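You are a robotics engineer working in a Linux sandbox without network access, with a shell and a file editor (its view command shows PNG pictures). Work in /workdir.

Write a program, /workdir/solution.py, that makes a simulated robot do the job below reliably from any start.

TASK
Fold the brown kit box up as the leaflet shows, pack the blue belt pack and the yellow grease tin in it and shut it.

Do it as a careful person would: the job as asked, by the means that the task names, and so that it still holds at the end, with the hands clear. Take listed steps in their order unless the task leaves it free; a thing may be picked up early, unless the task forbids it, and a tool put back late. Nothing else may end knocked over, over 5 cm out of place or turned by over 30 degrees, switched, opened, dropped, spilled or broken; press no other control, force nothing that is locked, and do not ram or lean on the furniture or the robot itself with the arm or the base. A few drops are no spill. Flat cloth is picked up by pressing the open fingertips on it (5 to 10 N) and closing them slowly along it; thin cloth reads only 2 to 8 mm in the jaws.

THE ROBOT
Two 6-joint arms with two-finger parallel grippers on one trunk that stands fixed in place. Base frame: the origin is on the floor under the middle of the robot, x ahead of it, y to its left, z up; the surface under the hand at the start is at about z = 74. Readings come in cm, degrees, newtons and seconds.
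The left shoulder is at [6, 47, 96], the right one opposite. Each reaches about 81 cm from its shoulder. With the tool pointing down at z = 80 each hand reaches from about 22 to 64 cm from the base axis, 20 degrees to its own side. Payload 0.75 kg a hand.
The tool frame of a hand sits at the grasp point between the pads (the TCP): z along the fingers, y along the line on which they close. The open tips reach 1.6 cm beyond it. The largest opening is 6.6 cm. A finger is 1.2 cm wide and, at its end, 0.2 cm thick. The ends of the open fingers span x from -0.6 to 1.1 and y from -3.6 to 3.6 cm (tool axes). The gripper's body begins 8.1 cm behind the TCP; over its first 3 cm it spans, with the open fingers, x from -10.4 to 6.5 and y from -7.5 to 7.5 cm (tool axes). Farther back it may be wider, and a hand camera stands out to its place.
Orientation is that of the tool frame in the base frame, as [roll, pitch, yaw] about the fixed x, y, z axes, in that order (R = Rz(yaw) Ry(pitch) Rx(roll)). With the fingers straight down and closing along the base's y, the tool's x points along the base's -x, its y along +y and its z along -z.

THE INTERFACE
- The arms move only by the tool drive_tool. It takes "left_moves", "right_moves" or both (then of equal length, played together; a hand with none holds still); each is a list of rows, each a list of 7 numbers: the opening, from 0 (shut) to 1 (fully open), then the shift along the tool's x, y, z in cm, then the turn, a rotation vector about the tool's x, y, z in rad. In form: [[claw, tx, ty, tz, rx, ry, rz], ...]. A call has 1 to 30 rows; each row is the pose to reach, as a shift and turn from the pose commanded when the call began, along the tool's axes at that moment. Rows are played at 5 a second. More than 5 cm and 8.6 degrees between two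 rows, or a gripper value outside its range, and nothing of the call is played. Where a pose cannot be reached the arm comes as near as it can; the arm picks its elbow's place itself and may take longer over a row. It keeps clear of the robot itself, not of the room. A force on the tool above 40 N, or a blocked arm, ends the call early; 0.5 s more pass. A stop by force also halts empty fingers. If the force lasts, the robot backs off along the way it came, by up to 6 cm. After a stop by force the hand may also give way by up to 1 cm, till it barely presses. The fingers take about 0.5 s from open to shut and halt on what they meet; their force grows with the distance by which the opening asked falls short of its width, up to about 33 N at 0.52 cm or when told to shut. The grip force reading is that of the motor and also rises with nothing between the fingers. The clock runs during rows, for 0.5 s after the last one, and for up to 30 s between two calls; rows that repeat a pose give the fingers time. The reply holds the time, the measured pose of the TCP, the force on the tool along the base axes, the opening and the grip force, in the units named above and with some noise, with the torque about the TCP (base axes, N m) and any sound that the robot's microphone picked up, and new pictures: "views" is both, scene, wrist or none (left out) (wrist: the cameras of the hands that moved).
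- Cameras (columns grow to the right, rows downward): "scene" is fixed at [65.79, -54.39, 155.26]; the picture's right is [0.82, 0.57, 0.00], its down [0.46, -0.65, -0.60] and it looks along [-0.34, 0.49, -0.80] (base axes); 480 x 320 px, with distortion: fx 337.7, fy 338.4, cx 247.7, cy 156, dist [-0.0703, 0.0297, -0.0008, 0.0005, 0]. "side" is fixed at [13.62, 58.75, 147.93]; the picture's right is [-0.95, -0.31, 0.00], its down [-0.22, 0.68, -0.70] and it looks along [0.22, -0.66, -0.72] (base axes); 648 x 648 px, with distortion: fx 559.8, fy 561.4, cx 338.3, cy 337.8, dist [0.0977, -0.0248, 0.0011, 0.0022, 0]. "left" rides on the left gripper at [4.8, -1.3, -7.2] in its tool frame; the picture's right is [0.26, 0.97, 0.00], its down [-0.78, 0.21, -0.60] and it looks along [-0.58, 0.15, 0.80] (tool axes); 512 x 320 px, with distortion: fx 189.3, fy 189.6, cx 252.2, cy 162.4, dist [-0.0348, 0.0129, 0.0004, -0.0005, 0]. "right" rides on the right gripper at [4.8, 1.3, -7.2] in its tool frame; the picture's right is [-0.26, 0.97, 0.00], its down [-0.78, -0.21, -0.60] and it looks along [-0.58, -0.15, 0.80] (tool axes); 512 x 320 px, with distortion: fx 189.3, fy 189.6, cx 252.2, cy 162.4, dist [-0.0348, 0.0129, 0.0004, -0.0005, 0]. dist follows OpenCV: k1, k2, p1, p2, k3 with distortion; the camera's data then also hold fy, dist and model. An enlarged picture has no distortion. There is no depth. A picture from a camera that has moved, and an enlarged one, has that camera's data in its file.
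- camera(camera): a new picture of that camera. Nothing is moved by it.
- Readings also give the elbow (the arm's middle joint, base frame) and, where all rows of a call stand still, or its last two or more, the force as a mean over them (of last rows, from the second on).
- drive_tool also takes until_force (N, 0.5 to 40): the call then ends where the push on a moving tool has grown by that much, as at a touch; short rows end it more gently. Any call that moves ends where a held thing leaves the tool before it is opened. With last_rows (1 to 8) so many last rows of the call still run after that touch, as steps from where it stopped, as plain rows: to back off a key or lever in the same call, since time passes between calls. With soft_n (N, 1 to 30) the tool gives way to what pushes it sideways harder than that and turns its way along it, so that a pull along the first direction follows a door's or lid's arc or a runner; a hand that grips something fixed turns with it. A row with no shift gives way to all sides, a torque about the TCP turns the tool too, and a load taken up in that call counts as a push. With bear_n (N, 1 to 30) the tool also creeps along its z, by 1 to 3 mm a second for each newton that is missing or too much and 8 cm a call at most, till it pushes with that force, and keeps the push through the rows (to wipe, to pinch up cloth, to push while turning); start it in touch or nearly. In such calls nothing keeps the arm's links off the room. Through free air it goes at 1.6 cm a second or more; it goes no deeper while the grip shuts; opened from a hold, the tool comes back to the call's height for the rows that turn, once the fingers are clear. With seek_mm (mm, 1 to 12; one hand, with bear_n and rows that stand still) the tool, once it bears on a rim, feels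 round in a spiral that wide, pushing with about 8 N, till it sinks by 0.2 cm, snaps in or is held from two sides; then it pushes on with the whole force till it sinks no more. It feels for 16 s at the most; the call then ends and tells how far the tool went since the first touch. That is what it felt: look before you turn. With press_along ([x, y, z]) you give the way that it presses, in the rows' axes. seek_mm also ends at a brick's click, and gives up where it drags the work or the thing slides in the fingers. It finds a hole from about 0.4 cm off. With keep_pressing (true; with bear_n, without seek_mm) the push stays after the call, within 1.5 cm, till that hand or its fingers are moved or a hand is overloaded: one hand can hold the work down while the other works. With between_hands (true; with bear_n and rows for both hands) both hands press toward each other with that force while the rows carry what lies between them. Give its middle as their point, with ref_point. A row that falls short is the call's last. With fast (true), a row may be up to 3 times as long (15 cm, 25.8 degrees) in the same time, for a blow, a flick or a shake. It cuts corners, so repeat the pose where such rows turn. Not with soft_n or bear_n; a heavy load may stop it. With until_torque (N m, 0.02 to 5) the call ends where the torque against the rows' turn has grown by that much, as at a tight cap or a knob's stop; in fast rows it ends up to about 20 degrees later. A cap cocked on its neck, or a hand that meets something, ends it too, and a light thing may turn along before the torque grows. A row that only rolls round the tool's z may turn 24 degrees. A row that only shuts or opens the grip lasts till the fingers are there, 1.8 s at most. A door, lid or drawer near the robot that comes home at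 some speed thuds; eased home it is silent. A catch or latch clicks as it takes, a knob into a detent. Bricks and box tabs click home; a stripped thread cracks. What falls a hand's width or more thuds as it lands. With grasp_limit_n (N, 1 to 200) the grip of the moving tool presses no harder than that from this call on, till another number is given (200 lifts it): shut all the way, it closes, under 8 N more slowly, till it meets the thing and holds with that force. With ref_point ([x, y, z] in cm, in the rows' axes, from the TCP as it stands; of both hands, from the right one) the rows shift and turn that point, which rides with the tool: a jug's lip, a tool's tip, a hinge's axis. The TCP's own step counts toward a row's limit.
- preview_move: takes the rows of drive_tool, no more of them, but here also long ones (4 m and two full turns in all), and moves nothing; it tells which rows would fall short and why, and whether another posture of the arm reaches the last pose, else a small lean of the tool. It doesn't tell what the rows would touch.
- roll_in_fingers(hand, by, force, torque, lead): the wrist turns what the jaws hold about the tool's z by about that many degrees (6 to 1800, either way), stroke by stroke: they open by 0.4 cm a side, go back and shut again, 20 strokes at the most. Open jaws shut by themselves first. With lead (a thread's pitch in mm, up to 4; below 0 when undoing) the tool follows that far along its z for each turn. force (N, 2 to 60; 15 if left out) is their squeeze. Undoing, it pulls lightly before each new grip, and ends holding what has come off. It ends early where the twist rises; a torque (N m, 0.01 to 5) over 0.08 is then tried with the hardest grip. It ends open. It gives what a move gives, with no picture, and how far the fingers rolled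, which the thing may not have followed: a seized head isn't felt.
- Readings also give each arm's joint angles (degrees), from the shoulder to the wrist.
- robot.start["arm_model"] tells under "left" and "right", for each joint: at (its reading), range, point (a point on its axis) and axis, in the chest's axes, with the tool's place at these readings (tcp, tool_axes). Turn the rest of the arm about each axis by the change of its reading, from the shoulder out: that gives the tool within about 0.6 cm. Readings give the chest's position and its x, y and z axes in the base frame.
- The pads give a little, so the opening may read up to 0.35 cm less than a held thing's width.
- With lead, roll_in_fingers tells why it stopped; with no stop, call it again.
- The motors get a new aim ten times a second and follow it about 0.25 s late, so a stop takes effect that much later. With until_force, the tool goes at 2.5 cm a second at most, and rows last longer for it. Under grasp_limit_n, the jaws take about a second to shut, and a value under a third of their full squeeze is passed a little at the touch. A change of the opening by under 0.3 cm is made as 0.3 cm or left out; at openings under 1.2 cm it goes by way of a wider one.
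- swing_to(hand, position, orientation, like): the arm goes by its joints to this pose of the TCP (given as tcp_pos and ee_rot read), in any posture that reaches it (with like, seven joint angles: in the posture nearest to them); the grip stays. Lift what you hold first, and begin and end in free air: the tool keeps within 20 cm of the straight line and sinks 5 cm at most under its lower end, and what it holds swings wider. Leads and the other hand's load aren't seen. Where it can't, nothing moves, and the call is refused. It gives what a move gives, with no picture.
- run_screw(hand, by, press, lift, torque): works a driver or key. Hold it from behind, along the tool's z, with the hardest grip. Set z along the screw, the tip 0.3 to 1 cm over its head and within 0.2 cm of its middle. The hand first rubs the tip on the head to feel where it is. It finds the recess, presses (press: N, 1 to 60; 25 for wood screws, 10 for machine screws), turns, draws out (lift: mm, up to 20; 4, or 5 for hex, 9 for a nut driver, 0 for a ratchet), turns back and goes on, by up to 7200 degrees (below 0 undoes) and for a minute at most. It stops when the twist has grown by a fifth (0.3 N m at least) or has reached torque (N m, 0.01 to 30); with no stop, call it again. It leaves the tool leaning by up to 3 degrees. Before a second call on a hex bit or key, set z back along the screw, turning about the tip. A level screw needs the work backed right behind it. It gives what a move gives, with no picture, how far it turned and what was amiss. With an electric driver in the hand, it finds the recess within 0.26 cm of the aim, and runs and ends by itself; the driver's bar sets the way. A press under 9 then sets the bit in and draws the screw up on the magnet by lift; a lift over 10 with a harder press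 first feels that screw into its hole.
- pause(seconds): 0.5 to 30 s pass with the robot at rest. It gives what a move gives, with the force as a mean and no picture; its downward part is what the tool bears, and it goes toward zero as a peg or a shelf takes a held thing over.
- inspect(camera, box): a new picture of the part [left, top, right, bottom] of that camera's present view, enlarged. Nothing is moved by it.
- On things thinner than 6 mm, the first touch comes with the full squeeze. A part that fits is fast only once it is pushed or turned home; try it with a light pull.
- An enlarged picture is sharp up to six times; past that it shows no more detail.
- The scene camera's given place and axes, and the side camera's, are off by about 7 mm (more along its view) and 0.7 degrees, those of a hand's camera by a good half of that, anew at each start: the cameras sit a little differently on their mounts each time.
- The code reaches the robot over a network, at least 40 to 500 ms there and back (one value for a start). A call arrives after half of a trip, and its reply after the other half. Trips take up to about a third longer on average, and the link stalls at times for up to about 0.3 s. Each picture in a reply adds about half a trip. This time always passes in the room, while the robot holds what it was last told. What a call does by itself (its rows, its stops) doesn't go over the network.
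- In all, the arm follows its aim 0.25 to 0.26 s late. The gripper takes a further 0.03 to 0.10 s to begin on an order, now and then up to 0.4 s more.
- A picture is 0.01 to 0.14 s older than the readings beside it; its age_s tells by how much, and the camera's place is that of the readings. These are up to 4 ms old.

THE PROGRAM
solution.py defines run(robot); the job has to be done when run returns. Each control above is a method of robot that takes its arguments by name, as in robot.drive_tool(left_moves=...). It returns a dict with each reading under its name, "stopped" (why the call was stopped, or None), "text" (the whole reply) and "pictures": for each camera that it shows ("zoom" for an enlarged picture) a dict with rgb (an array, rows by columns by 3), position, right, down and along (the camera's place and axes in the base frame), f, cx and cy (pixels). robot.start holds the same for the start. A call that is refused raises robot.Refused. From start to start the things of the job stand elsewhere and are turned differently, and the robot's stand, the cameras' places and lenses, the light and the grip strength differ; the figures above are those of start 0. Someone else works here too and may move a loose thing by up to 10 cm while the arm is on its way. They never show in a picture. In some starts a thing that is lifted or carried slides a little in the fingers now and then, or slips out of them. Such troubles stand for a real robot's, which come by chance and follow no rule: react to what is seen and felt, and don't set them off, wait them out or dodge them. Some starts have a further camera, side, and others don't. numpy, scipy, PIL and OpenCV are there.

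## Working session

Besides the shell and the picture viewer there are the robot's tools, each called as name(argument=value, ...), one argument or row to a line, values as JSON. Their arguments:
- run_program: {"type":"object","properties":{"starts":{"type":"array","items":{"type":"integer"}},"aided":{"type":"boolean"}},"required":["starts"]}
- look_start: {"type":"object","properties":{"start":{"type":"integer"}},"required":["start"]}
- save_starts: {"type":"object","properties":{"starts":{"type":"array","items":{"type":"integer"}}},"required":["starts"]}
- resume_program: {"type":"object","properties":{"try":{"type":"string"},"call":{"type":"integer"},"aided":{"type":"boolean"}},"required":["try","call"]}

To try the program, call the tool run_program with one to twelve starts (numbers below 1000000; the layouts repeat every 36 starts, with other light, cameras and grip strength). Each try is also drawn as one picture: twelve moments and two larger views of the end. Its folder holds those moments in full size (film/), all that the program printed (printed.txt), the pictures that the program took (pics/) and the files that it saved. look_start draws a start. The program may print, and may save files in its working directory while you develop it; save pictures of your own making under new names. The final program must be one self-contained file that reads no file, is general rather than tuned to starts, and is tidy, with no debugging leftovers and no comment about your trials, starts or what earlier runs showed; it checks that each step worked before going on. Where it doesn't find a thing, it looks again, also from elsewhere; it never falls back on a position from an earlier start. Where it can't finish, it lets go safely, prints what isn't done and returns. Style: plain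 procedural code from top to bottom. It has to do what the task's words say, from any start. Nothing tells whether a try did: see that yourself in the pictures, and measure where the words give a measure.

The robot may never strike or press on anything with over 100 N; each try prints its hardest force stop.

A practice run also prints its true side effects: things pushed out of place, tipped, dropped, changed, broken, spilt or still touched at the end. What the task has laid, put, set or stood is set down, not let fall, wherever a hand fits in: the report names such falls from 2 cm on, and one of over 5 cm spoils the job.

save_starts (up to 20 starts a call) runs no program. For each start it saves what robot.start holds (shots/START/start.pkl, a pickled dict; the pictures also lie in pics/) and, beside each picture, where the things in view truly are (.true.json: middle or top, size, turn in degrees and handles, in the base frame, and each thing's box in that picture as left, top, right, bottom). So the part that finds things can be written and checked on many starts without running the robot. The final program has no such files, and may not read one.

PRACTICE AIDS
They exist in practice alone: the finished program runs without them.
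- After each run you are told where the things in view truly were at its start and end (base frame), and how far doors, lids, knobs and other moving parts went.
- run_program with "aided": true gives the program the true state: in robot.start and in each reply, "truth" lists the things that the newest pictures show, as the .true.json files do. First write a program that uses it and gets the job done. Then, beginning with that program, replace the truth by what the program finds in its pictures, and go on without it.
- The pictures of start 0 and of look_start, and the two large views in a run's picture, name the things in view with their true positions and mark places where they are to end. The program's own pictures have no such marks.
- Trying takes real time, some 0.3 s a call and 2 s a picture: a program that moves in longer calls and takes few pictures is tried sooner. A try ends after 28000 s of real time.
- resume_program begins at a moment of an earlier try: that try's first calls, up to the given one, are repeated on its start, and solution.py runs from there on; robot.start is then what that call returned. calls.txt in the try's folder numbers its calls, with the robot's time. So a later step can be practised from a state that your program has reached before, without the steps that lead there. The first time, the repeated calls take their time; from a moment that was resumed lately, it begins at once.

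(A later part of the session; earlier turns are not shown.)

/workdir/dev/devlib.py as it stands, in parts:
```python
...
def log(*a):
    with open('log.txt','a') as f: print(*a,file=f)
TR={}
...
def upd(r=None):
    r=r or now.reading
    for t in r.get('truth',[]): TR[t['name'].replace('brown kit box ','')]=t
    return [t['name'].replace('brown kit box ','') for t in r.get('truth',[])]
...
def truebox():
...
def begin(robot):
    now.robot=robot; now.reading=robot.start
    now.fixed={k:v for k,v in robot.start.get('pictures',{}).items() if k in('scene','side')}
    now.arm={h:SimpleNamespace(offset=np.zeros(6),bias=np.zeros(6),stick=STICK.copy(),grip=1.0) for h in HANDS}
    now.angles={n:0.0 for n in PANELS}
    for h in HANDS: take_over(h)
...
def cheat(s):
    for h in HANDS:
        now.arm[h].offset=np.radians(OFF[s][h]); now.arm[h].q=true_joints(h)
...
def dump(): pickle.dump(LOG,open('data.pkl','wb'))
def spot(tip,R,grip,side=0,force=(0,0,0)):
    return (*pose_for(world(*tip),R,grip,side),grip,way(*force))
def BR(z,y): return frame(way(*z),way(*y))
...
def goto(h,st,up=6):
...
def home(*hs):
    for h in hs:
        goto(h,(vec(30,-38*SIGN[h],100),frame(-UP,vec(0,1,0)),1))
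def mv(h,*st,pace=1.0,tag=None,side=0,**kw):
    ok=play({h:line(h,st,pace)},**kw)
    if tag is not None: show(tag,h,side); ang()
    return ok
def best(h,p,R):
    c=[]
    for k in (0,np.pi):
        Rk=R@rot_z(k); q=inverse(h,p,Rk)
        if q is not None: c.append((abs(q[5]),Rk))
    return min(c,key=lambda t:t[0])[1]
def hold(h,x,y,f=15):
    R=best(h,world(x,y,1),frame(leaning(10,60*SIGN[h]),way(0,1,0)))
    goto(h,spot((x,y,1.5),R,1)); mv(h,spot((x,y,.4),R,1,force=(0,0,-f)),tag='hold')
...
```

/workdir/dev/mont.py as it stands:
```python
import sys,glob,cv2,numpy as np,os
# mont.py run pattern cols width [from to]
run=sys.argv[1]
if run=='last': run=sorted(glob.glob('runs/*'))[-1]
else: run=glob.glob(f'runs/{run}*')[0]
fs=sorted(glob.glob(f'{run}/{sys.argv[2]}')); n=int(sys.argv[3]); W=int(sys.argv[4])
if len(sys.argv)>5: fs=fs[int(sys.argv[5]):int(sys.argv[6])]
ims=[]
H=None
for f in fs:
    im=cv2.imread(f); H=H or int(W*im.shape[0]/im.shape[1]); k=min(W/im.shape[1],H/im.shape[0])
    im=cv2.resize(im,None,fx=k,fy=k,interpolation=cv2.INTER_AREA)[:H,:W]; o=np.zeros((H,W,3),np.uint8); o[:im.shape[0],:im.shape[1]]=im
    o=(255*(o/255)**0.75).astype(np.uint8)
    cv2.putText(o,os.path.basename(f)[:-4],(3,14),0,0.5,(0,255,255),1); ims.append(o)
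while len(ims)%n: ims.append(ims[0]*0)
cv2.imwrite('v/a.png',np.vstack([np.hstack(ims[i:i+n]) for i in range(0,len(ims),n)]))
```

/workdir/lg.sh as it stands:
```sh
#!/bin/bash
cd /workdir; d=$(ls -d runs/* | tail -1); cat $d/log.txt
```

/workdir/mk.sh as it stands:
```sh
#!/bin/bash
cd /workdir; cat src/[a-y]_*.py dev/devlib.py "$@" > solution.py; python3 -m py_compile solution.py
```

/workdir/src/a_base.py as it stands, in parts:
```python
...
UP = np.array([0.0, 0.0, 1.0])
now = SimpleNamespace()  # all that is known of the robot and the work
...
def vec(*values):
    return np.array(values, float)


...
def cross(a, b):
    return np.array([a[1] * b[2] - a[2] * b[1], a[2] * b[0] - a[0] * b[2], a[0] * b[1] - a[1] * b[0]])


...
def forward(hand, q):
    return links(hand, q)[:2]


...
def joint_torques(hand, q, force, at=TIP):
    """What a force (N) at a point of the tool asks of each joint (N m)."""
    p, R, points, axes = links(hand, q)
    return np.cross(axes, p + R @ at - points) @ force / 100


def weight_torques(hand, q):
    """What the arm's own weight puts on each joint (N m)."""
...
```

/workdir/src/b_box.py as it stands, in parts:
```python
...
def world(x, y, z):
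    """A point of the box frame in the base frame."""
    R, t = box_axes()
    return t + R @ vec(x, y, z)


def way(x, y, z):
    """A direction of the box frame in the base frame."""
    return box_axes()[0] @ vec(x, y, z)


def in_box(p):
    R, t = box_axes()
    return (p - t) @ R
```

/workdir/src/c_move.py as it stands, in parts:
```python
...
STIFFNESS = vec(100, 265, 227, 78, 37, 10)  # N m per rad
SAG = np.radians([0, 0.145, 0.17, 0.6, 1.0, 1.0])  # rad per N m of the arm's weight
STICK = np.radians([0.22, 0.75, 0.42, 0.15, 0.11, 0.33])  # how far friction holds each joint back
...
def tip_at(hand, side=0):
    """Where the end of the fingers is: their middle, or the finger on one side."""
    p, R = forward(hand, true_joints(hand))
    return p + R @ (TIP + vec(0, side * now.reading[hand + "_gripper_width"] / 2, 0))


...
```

View /workdir/v/a.png

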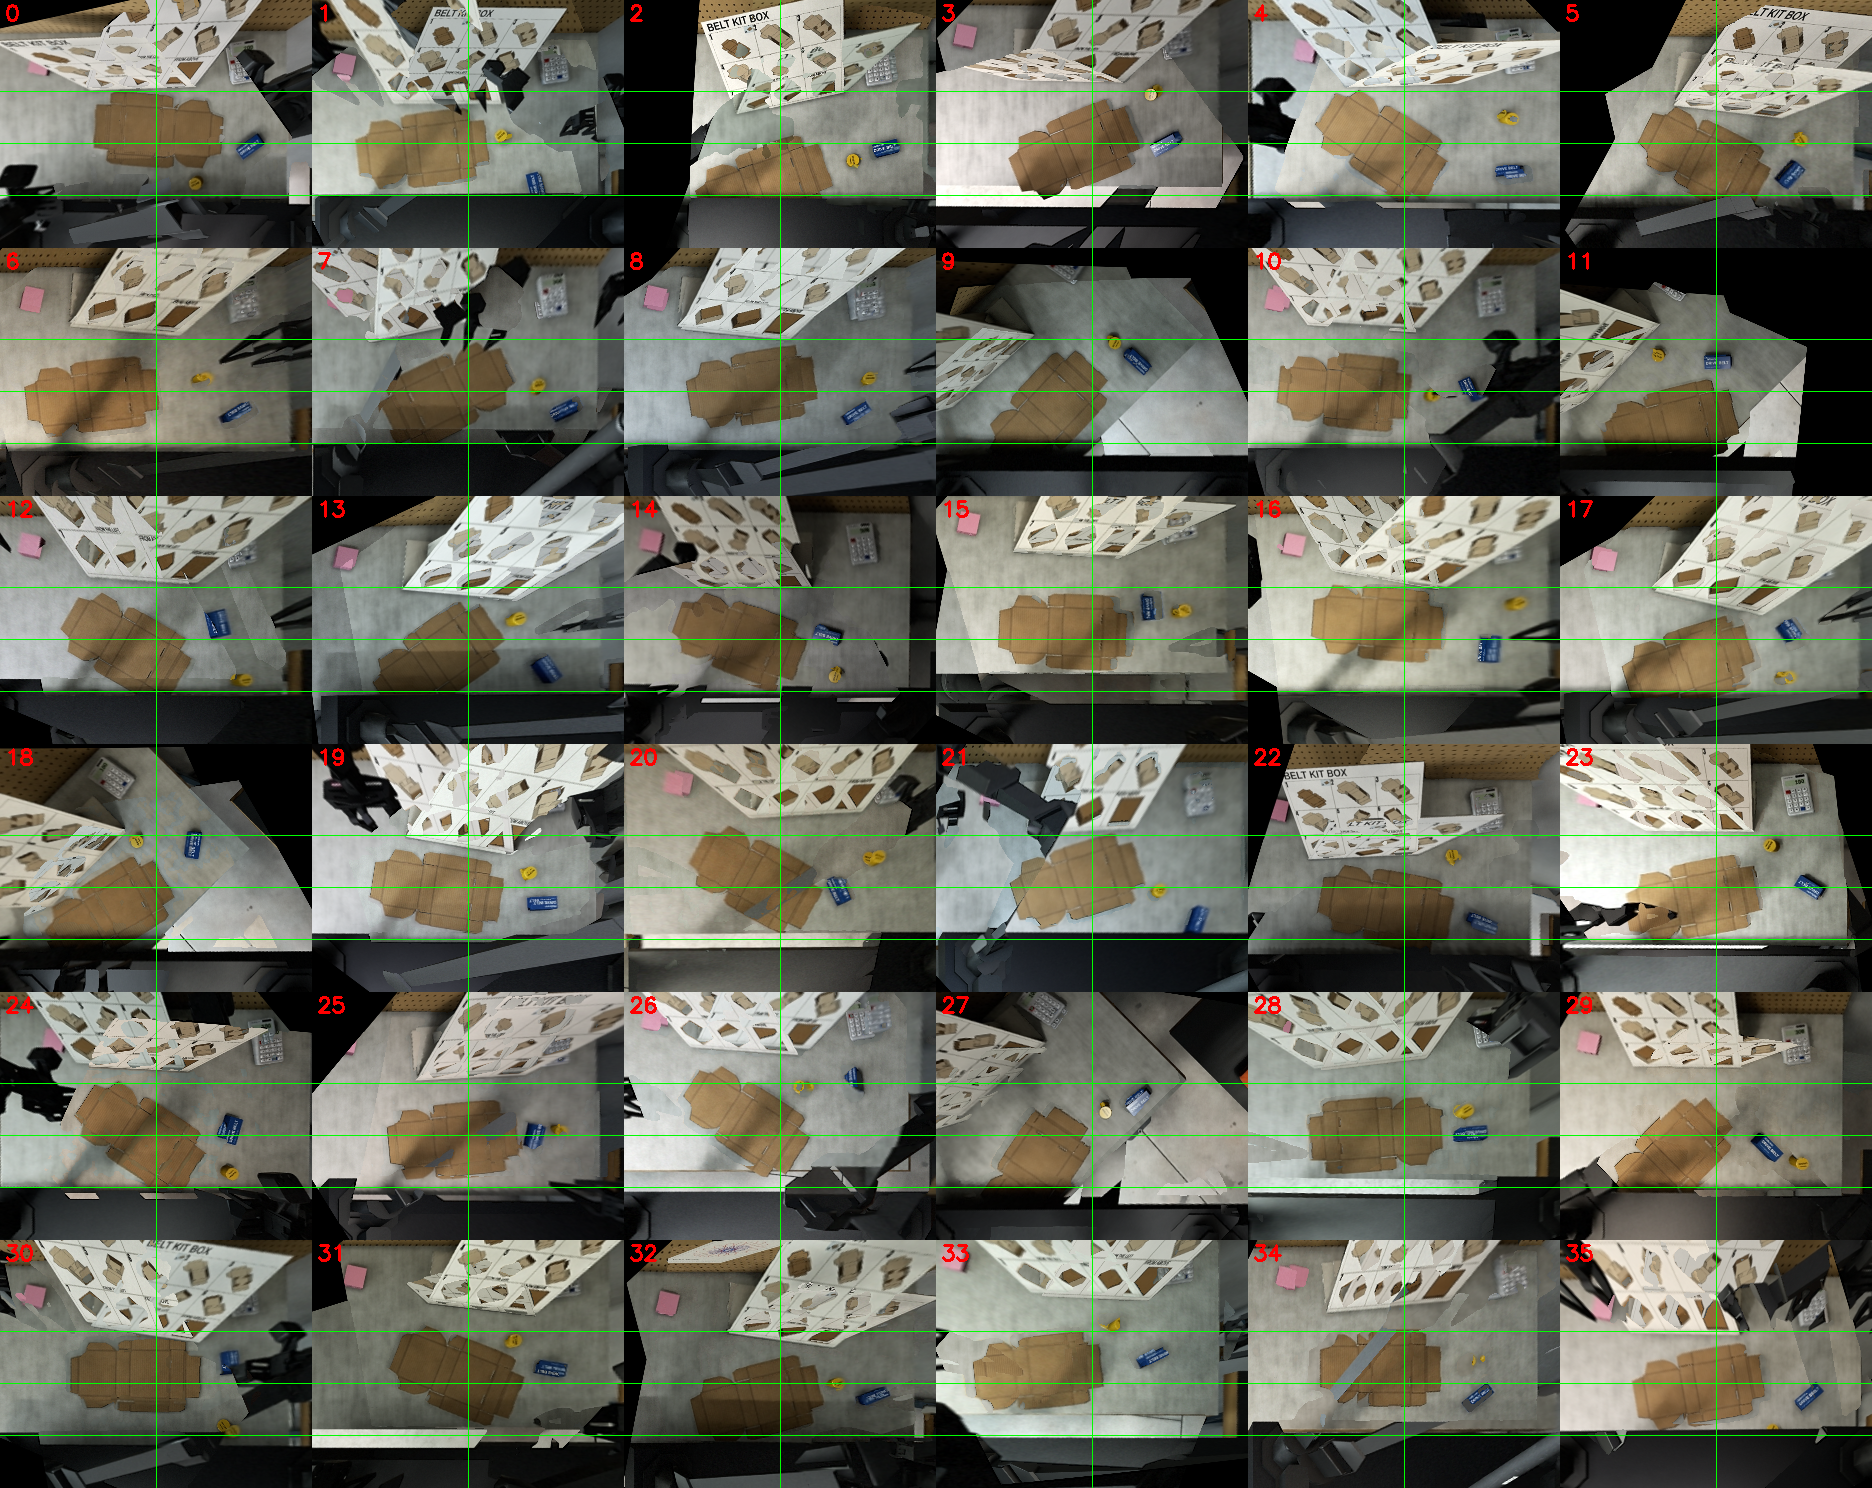

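```bash
cd /workdir; cat > dev/t11.py <<'E'
import sys,pickle,glob
exec(open('src/a_base.py').read()); exec(open('src/c_move.py').read())
np.set_printoptions(precision=2, suppress=True, linewidth=200)
D=[]
for r in sys.argv[1:]: D+=pickle.load(open(glob.glob(f'runs/{r}*/data.pkl')[0],'rb'))
for d in D:
    if d['cmd'] is None or np.linalg.norm(d['push'])<8: continue
    h,q=d['h'],d['q']
    e=d['cmd']-q+SAG*weight_torques(h,q)-STICK*d['drift']
    J=np.array([joint_torques(h,q,f) for f in np.eye(3)]).T
    F=np.linalg.solve(J[:3],e[:3]*STIFFNESS[:3])
    print(h[0],'push',d['push'],'F',F,'err',np.degrees(e),'tau',(J@F)[3:],'k',((J@F)/e)[3:].round(),'read',d['F'])
E
python3 dev/t11.py 010 011 012
```

```text
l push [  0.   0. -10.] F [-4.97  5.9  -8.34] err [-0.01  1.37  1.46 -0.47  1.06  0.18] tau [-0.3   1.59  0.  ] k [37. 85.  1.] read [0.5, 1.0, 13.1]
l push [  0.   0. -15.] F [ -6.03   7.36 -12.52] err [-0.05  1.97  1.98  1.07  1.52 -1.36] tau [-0.41  2.17  0.  ] k [-22.  82.  -0.] read [0.5, 0.2, 15.4]
r push [-8.96 -0.84 -1.  ] F [-0.84  9.65 -7.7 ] err [ 2.67  0.81  0.3  -0.2   1.63  0.56] tau [ 0.31 -0.4  -0.  ] k [-88. -14.  -0.] read [13.1, 2.6, -2.7]
r push [-8.96 -0.84  2.  ] F [-4.98  5.93 -2.11] err [2.71 0.34 0.26 0.21 1.32 0.37] tau [0.55 0.77 0.01] k [149.  34.   1.] read [16.5, 3.8, -6.0]
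r push [-8.96 -0.84  2.  ] F [-2.25  8.55 -3.33] err [2.72 0.33 0.1  0.15 1.41 0.51] tau [0.75 0.07 0.  ] k [290.   3.   0.] read [16.6, 4.5, -5.3]
r push [-8.96 -0.84  2.  ] F [-4.99  6.23 -0.42] err [2.78 0.11 0.13 0.07 1.44 0.65] tau [0.82 0.83 0.01] k [706.  33.   1.] read [17.8, 4.3, -5.3]
r push [-8.96 -0.84  2.  ] F [-4.97  6.41  0.36] err [2.81 0.01 0.06 0.15 1.32 0.49] tau [0.95 0.84 0.01] k [363.  36.   1.] read [16.7, 3.9, -6.0]
l push [  0.   0. -18.] F [  5.72  -6.03 -26.73] err [-0.17  2.83  1.2  -0.06 -0.05  0.21] tau [-0.38 -0.86  0.  ] k [363. 987.   1.] read [-6.1, 7.1, 27.8]
l push [  0.   0. -20.] F [  2.91  -2.53 -26.09] err [-0.23  2.97  1.59  0.01 -0.06  0.27] tau [-0.45  0.08 -0.01] k [-1779.   -72.    -1.] read [-2.1, 2.5, 31.3]
r push [-11.95  -1.12  -2.  ] F [-18.22  -5.03   1.91] err [ 3.23  0.59  1.22 -0.11  1.73  0.12] tau [-0.46  4.04  0.05] k [245. 134.  23.] read [19.6, 4.0, -2.5]
r push [-11.99  -1.12  -0.05] F [-13.26   0.24   1.44] err [3.33 0.33 0.74 0.06 1.57 0.46] tau [0.2  2.85 0.03] k [178. 104.   4.] read [18.5, 3.7, -5.3]
r push [-12.11  -1.13  -0.11] F [-11.67   2.14   1.02] err [3.41 0.27 0.59 0.05 1.64 0.5 ] tau [0.4  2.45 0.03] k [510.  86.   3.] read [17.9, 3.1, -6.2]
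r push [-12.31  -1.15  -0.21] F [-6.16  7.98 -2.89] err [3.51 0.43 0.32 0.06 1.69 0.48] tau [0.7  1.02 0.01] k [680.  35.   1.] read [18.1, 3.4, -4.7]
r push [-12.25  -1.15  -1.29] F [-16.37  -1.86   4.14] err [ 3.54  0.12  0.81  0.21  1.45 -0.08] tau [0.27 3.64 0.04] k [ 71. 144. -29.] read [17.5, 3.0, -4.9]
r push [-12.09  -1.13  -2.35] F [-13.17   1.59   1.48] err [3.61 0.26 0.68 0.15 1.27 0.01] tau [0.39 2.8  0.03] k [151. 126. 145.] read [18.9, 4.4, -3.0]
r push [-11.84  -1.11  -3.4 ] F [-13.39   1.67   1.36] err [3.67 0.28 0.71 0.11 1.14 0.07] tau [0.38 2.84 0.03] k [200. 143.  26.] read [18.3, 3.8, -4.5]
r push [-11.5   -1.08  -4.43] F [-16.29  -1.07   3.34] err [ 3.69  0.18  0.85 -0.02  1.    0.23] tau [0.24 3.59 0.04] k [-910.  206.   10.] read [18.1, 3.6, -4.0]
r push [-11.07  -1.04  -5.42] F [-11.63   3.45  -0.86] err [ 3.66  0.44  0.69 -0.18  0.89  0.57] tau [0.32 2.35 0.03] k [-104.  151.    3.] read [17.4, 1.9, -2.0]
r push [-10.56  -0.99  -6.36] F [-9.23  5.08 -3.74] err [ 3.48  0.68  0.69 -0.11  0.88  0.35] tau [0.19 1.72 0.02] k [-100.  112.    3.] read [17.4, 2.5, -1.6]
r push [-9.97 -0.93 -7.26] F [-4.11  9.64 -7.61] err [ 3.33  0.9   0.47 -0.25  1.13  0.45] tau [0.33 0.43 0.  ] k [-75.  22.   1.] read [16.4, 3.4, -1.1]
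r push [ 9.   -0.04 -2.  ] F [ 9.69  0.54 -0.96] err [-2.29 -0.16 -0.55 -0.28 -1.72  0.56] tau [ 0.07 -2.05  0.02] k [-15.  68.   2.] read [-13.1, -7.2, 8.1]
r push [ 9.42 -0.04 -1.08] F [ 0.15  1.32 -1.84] err [ 0.15  0.14  0.01 -0.32  0.18  0.05] tau [ 0.01  0.03 -0.  ] k [-1. 10. -0.] read [-0.3, -0.2, -3.3]
r push [ 8.08 -0.04 -4.97] F [-0.77 -3.47  1.53] err [-0.31 -0.04  0.23  0.98  0.2  -1.38] tau [-0.12  0.21 -0.  ] k [-7. 62.  0.] read [0.0, -0.6, -3.9]
```

```bash
cd /workdir; sed -i 's/^STIFFNESS = .*/STIFFNESS = vec(100, 265, 227, 100, 95, 15)  # N m per rad/' src/c_move.py
cat > dev/e10.py <<'E'
def run(robot):
    begin(robot); cheat(25); now.box=truebox(); log(now.box)
    try: exp()
    finally: dump()
def trial(h,name,hinge,out,L,beta,skew,N,down=2,pace=.5,up=0):
    now.box=truebox()
    c=vec(*hinge,0); o=vec(*out,0); b=np.radians(beta); al=cross(UP,o); ax=cross(o,UP)
    n=np.sin(b)*UP-np.cos(b)*o; z=-np.sin(b)*o-np.cos(b)*UP
    z=np.cos(np.radians(skew))*z+np.sin(np.radians(skew))*al
    e=c+o*L
    R=best(h,world(*e),BR(z,n)); s=-np.sign(R[:,1]@way(*n))
    z0=0.1+0.65*abs(np.sin(np.radians(skew)))
    st=spot(e+o*.6+UP*(z0+1),R,1,s)
    if np.linalg.norm(forward(h,now.arm[h].q)[0]-st[0])>6: goto(h,st)
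    else: mv(h,st)
    mv(h,spot(e+o*.6+UP*z0,R,1,s,(0,0,-down)),pace=.5); t0=in_box(tip_at(h,s))
    mv(h,spot(e+UP*z0,R,1,s,-N*o-down*UP),pace=.5); t1=in_box(tip_at(h,s)); b1=truebox()
    r=np.radians(15); d=o*np.cos(r)+UP*np.sin(r)
    mv(h,spot(c+L*d+UP*z0,R,1,s,-N*o),pace=pace,rest=0); t2=in_box(tip_at(h,s)); upd(); a=TR[name]['now']
    log(f'{name[:5]} b={beta} sk={skew} N={N} dn={down} pace={pace} q4={np.degrees(now.arm[h].q[4]):.0f} z0={t0[2]:.2f} in={(t1-e)@o:.2f},{t1[2]:.2f} rise={t2[2]-t1[2]:.2f} ang={a:.1f} slip={t2[2]-t1[2]-L*np.sin(np.radians(a)):.2f} box moved {np.linalg.norm(truebox()[:2]-now.box[:2]):.2f}')
    mv(h,spot(c+L*d+UP*z0+o*.3,R,1,s),spot(e+o*.8+UP*(z0+1),R,1,s),rest=0)
    upd(); log('     rest',TR[name]['now'])
def exp():
    home('left','right')
    hold('left',0,3,20)
    for beta,skew,N,down,pace in [(5,45,12,2,.5),(5,45,8,2,.5),(5,45,5,2,.5),(-8,45,8,2,.5),(15,45,8,2,.5),(5,30,8,2,.5),(5,45,8,0,.5),(5,45,8,5,.5),(5,45,8,2,.15),(5,45,8,2,1.5)]:
        trial('right','right side',(9.15,-4),(1,0),5.35,beta,skew,N,down,pace)
        skew=-skew if skew!=45 else 0
    for beta,skew,N,down,pace in [(5,0,12,2,.5),(5,0,8,2,.5),(5,0,5,2,.5),(-8,0,8,2,.5),(15,0,8,2,.5),(5,-15,8,2,.5),(5,-15,12,2,.5),(5,10,8,2,.5),(5,0,8,0,.5),(5,0,8,5,.5),(5,0,8,2,.15),(5,0,8,2,1.5)]:
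        trial('right','left side',(-9.15,-5),(-1,0),5.35,beta,skew,N,down,pace)
E
./mk.sh dev/e10.py
```

```text
(no output)
```

run_program(
  starts=[25],
  aided=true,
)

```text
start 25: the program ran to its end; ended at 169 s after 120 calls; force stops 0; side effects: kit box is still touched; picture: runs/013_start25/film.png
truly, at the start (base frame, cm): brown kit box middle [39.1, 0.1, 74.1], turned 5.0 degrees; blue belt pack middle [40.2, -23.3, 75.0], turned -13.0 degrees; brown kit box inside top [39.1, 0.2, 74.3], turned 5.0 degrees; yellow grease tin middle [42.7, -32.7, 75.0], turned 32.0 degrees; brown kit box back wall middle [38.2, 10.3, 74.1], turned to -0.0 degrees (shut 90.0, open 0.0); brown kit box left side middle [27.4, -1.0, 74.1], turned to 0.0 degrees (shut 90.0, open 0.0); brown kit box left back ear middle [26.4, 9.2, 74.1], turned to 0.0 degrees (shut 90.0, open 0.0); brown kit box front wall middle [40.1, -10.2, 74.1], turned to -0.0 degrees (shut 90.0, open 0.0); brown kit box lid middle [37.3, 20.1, 74.1], turned to 0.0 degrees (shut 90.0, open 0.0); brown kit box right side middle [50.9, 1.2, 74.1], turned to 0.0 degrees (shut 90.0, open 0.0); brown kit box right back ear middle [49.9, 11.4, 74.1], turned to 0.0 degrees (shut 90.0, open 0.0); brown kit box left front ear middle [28.3, -11.2, 74.1], turned to -0.0 degrees (shut 90.0, open 0.0); brown kit box left lid wing middle [26.5, 19.4, 74.1], turned to 0.0 degrees (shut 90.0, open 0.0); brown kit box wall top middle [40.4, -13.2, 74.1], turned to -0.0 degrees (shut 90.0, open 0.0); brown kit box inner wall middle [40.6, -16.1, 74.1], turned to -0.0 degrees (shut 90.0, open 0.0); brown kit box right lid wing middle [47.9, 21.4, 74.1], turned to 0.0 degrees (shut 90.0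, open 0.0)
truly, at the end (base frame, cm): brown kit box middle [37.1, -1.0, 74.1], turned -7.0 degrees; blue belt pack middle [40.2, -23.3, 75.0], turned -13.0 degrees; brown kit box inside top [37.1, -0.8, 74.3], turned -7.0 degrees; yellow grease tin middle [42.7, -32.7, 75.0], turned 32.0 degrees; brown kit box back wall middle [38.3, 9.3, 74.2], turned to 0.3 degrees (shut 90.0, open 0.0); brown kit box right front ear middle [47.7, -12.5, 74.2], turned to 0.4 degrees (shut 90.0, open 0.0); brown kit box right side middle [48.9, -2.3, 74.2], turned to 0.1 degrees (shut 90.0, open 0.0); brown kit box left side middle [25.4, 0.4, 74.2], turned to 0.2 degrees (shut 90.0, open 0.0); brown kit box right back ear middle [50.0, 7.8, 74.2], turned to 0.3 degrees (shut 90.0, open 0.0); brown kit box front wall middle [35.9, -11.2, 74.2], turned to -0.0 degrees (shut 90.0, open 0.0); brown kit box left back ear middle [26.6, 10.6, 74.2], turned to 0.2 degrees (shut 90.0, open 0.0); brown kit box lid middle [39.5, 19.0, 74.2], turned to -0.3 degrees (shut 90.0, open 0.0); brown kit box wall top middle [35.6, -14.2, 74.2], turned to -0.0 degrees (shut 90.0, open 0.0); brown kit box left front ear middle [24.2, -9.8, 74.2], turned to -0.0 degrees (shut 90.0, open 0.0); brown kit box inner wall middle [35.2, -17.1, 74.2], turned to -0.0 degrees (shut 90.0, open 0.0); brown kit box right lid wing middle [50.1, 18.1, 74.2], turned to -0.0 degrees (shut 90.0, open 0.0)
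truly, parts that move: brown kit box back wall turns from 90 (shut) to 0 (open) degrees: -0 at the start, -0 to 0.5 on the way, 0.3 at the end; brown kit box left side turns from 90 (shut) to 0 (open) degrees: 0 at the start, 0 to 0.2 on the way, 0.2 at the end; brown kit box left back ear turns from 90 (shut) to 0 (open) degrees: 0 at the start, 0 to 0.2 on the way, 0.2 at the end; brown kit box front wall turns from 90 (shut) to 0 (open) degrees: -0 at the start, -0 to 0.1 on the way, -0 at the end; brown kit box lid turns from 90 (shut) to 0 (open) degrees: 0 at the start, -0.5 to 0 on the way, -0.3 at the end; brown kit box right side turns from 90 (shut) to 0 (open) degrees: 0 at the start, 0 to 11.7 on the way, 0.1 at the end; brown kit box right back ear turns from 90 (shut) to 0 (open) degrees: 0 at the start, 0 to 0.3 on the way, 0.3 at the end; brown kit box left front ear turns from 90 (shut) to 0 (open) degrees: -0 at the start, -0 to -0 on the way, -0 at the end
```

```bash
cd /workdir; ./lg.sh
```

```text
[39.1   0.1   0.09]
goto left [ 21. -18. 120.   0.  78.  21.]
goto right [ 21. -18. 120.  -0.  78.  21.]
goto left [52. 46. 76.  2. 48. 56.]
hold l want [-0.   3.   0.4] is [-0.27  3.    0.94] dq [ 0.3 -0.7  0.2 -0.2  0.7 -0.1] F [-2.  3. 33.] w 6.59 
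  T  [39.1, 0.1, 74.1] 5.0 0 
goto right [ 31.  63.  54.  52.  57. -89.]
right b=5 sk=45 N=12 dn=2 pace=0.5 q4=56 z0=0.67 in=-0.05,0.50 rise=0.97 ang=10.8 slip=-0.03 box moved 0.36
     rest 0.2
right b=5 sk=45 N=8 dn=2 pace=0.5 q4=54 z0=0.52 in=0.03,0.49 rise=0.91 ang=10.2 slip=-0.04 box moved 0.22
     rest 0.1
right b=5 sk=45 N=5 dn=2 pace=0.5 q4=52 z0=0.50 in=0.14,0.52 rise=0.99 ang=11.2 slip=-0.04 box moved 0.10
     rest 0.1
right b=-8 sk=45 N=8 dn=2 pace=0.5 q4=38 z0=1.73 in=-0.41,1.61 rise=-0.08 ang=0.1 slip=-0.09 box moved 1.46
     rest 0.1
right b=15 sk=45 N=8 dn=2 pace=0.5 q4=53 z0=0.55 in=0.04,0.55 rise=0.97 ang=10.7 slip=-0.03 box moved 0.14
     rest 0.1
right b=5 sk=30 N=8 dn=2 pace=0.5 q4=46 z0=0.34 in=-0.02,0.36 rise=1.05 ang=11.7 slip=-0.04 box moved 0.22
     rest 0.1
right b=5 sk=45 N=8 dn=0 pace=0.5 q4=40 z0=0.49 in=-0.89,1.59 rise=0.50 ang=0.1 slip=0.49 box moved 0.00
     rest 0.1
right b=5 sk=45 N=8 dn=5 pace=0.5 q4=40 z0=0.62 in=-1.68,1.39 rise=0.62 ang=0.1 slip=0.61 box moved 0.10
     rest 0.1
right b=5 sk=45 N=8 dn=2 pace=0.15 q4=40 z0=0.50 in=-1.24,1.39 rise=0.74 ang=0.1 slip=0.73 box moved 0.00
     rest 0.1
right b=5 sk=45 N=8 dn=2 pace=1.5 q4=40 z0=0.52 in=-1.35,1.41 rise=0.80 ang=0.1 slip=0.79 box moved 0.00
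     rest 0.1
goto right [ 68.  38.  92.  -6.  49. -11.]
left  b=5 sk=0 N=12 dn=2 pace=0.5 q4=50 z0=4.03 in=-31.77,6.54 rise=1.18 ang=0.2 slip=1.16 box moved 0.00
     rest 0.2
left  b=5 sk=0 N=8 dn=2 pace=0.5 q4=50 z0=4.44 in=-31.64,5.95 rise=0.82 ang=0.2 slip=0.80 box moved 0.00
     rest 0.2
left  b=5 sk=0 N=5 dn=2 pace=0.5 q4=50 z0=4.36 in=-31.68,5.53 rise=1.22 ang=0.2 slip=1.21 box moved 0.00
     rest 0.2
left  b=-8 sk=0 N=8 dn=2 pace=0.5 q4=55 z0=4.43 in=-31.60,6.01 rise=1.09 ang=0.2 slip=1.07 box moved 0.00
     rest 0.2
left  b=15 sk=0 N=8 dn=2 pace=0.5 q4=48 z0=3.84 in=-31.75,5.26 rise=1.45 ang=0.2 slip=1.43 box moved 0.00
     rest 0.2
left  b=5 sk=-15 N=8 dn=2 pace=0.5 q4=27 z0=3.72 in=-31.87,5.15 rise=0.77 ang=0.2 slip=0.75 box moved 0.00
     rest 0.2
left  b=5 sk=-15 N=12 dn=2 pace=0.5 q4=27 z0=3.78 in=-31.76,5.01 rise=1.03 ang=0.2 slip=1.01 box moved 0.00
     rest 0.2
left  b=5 sk=10 N=8 dn=2 pace=0.5 q4=65 z0=3.80 in=-31.69,5.07 rise=1.32 ang=0.2 slip=1.30 box moved 0.00
     rest 0.2
left  b=5 sk=0 N=8 dn=0 pace=0.5 q4=50 z0=3.45 in=-31.51,4.87 rise=1.12 ang=0.2 slip=1.10 box moved 0.00
     rest 0.2
left  b=5 sk=0 N=8 dn=5 pace=0.5 q4=50 z0=3.24 in=-31.81,4.27 rise=1.74 ang=0.2 slip=1.72 box moved 0.00
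     rest 0.2
left  b=5 sk=0 N=8 dn=2 pace=0.15 q4=50 z0=3.49 in=-31.56,4.74 rise=1.34 ang=0.2 slip=1.32 box moved 0.00
     rest 0.2
left  b=5 sk=0 N=8 dn=2 pace=1.5 q4=50 z0=3.63 in=-31.56,4.75 rise=1.29 ang=0.2 slip=1.27 box moved 0.00
     rest 0.2
```

```bash
cd /workdir; sed -n '22,26p;60,62p' runs/013_start25/calls.txt | cut -c1-400; ls runs/013_start25/film; python3 dev/mont.py last 'film/*' 4 480 0 8
```

```text
22 42.2 s drive_tool
23 44.0 s drive_tool
24 45.2 s drive_tool
25 46.4 s drive_tool
26 47.6 s drive_tool
60 97.3 s drive_tool
61 98.1 s drive_tool
62 99.2 s drive_tool
00_0s.png
01_12s.png
02_30s.png
03_42s.png
04_61s.png
05_72s.png
06_89s.png
07_101s.png
08_118s.png
09_133s.png
10_157s.png
11_169s.png
```

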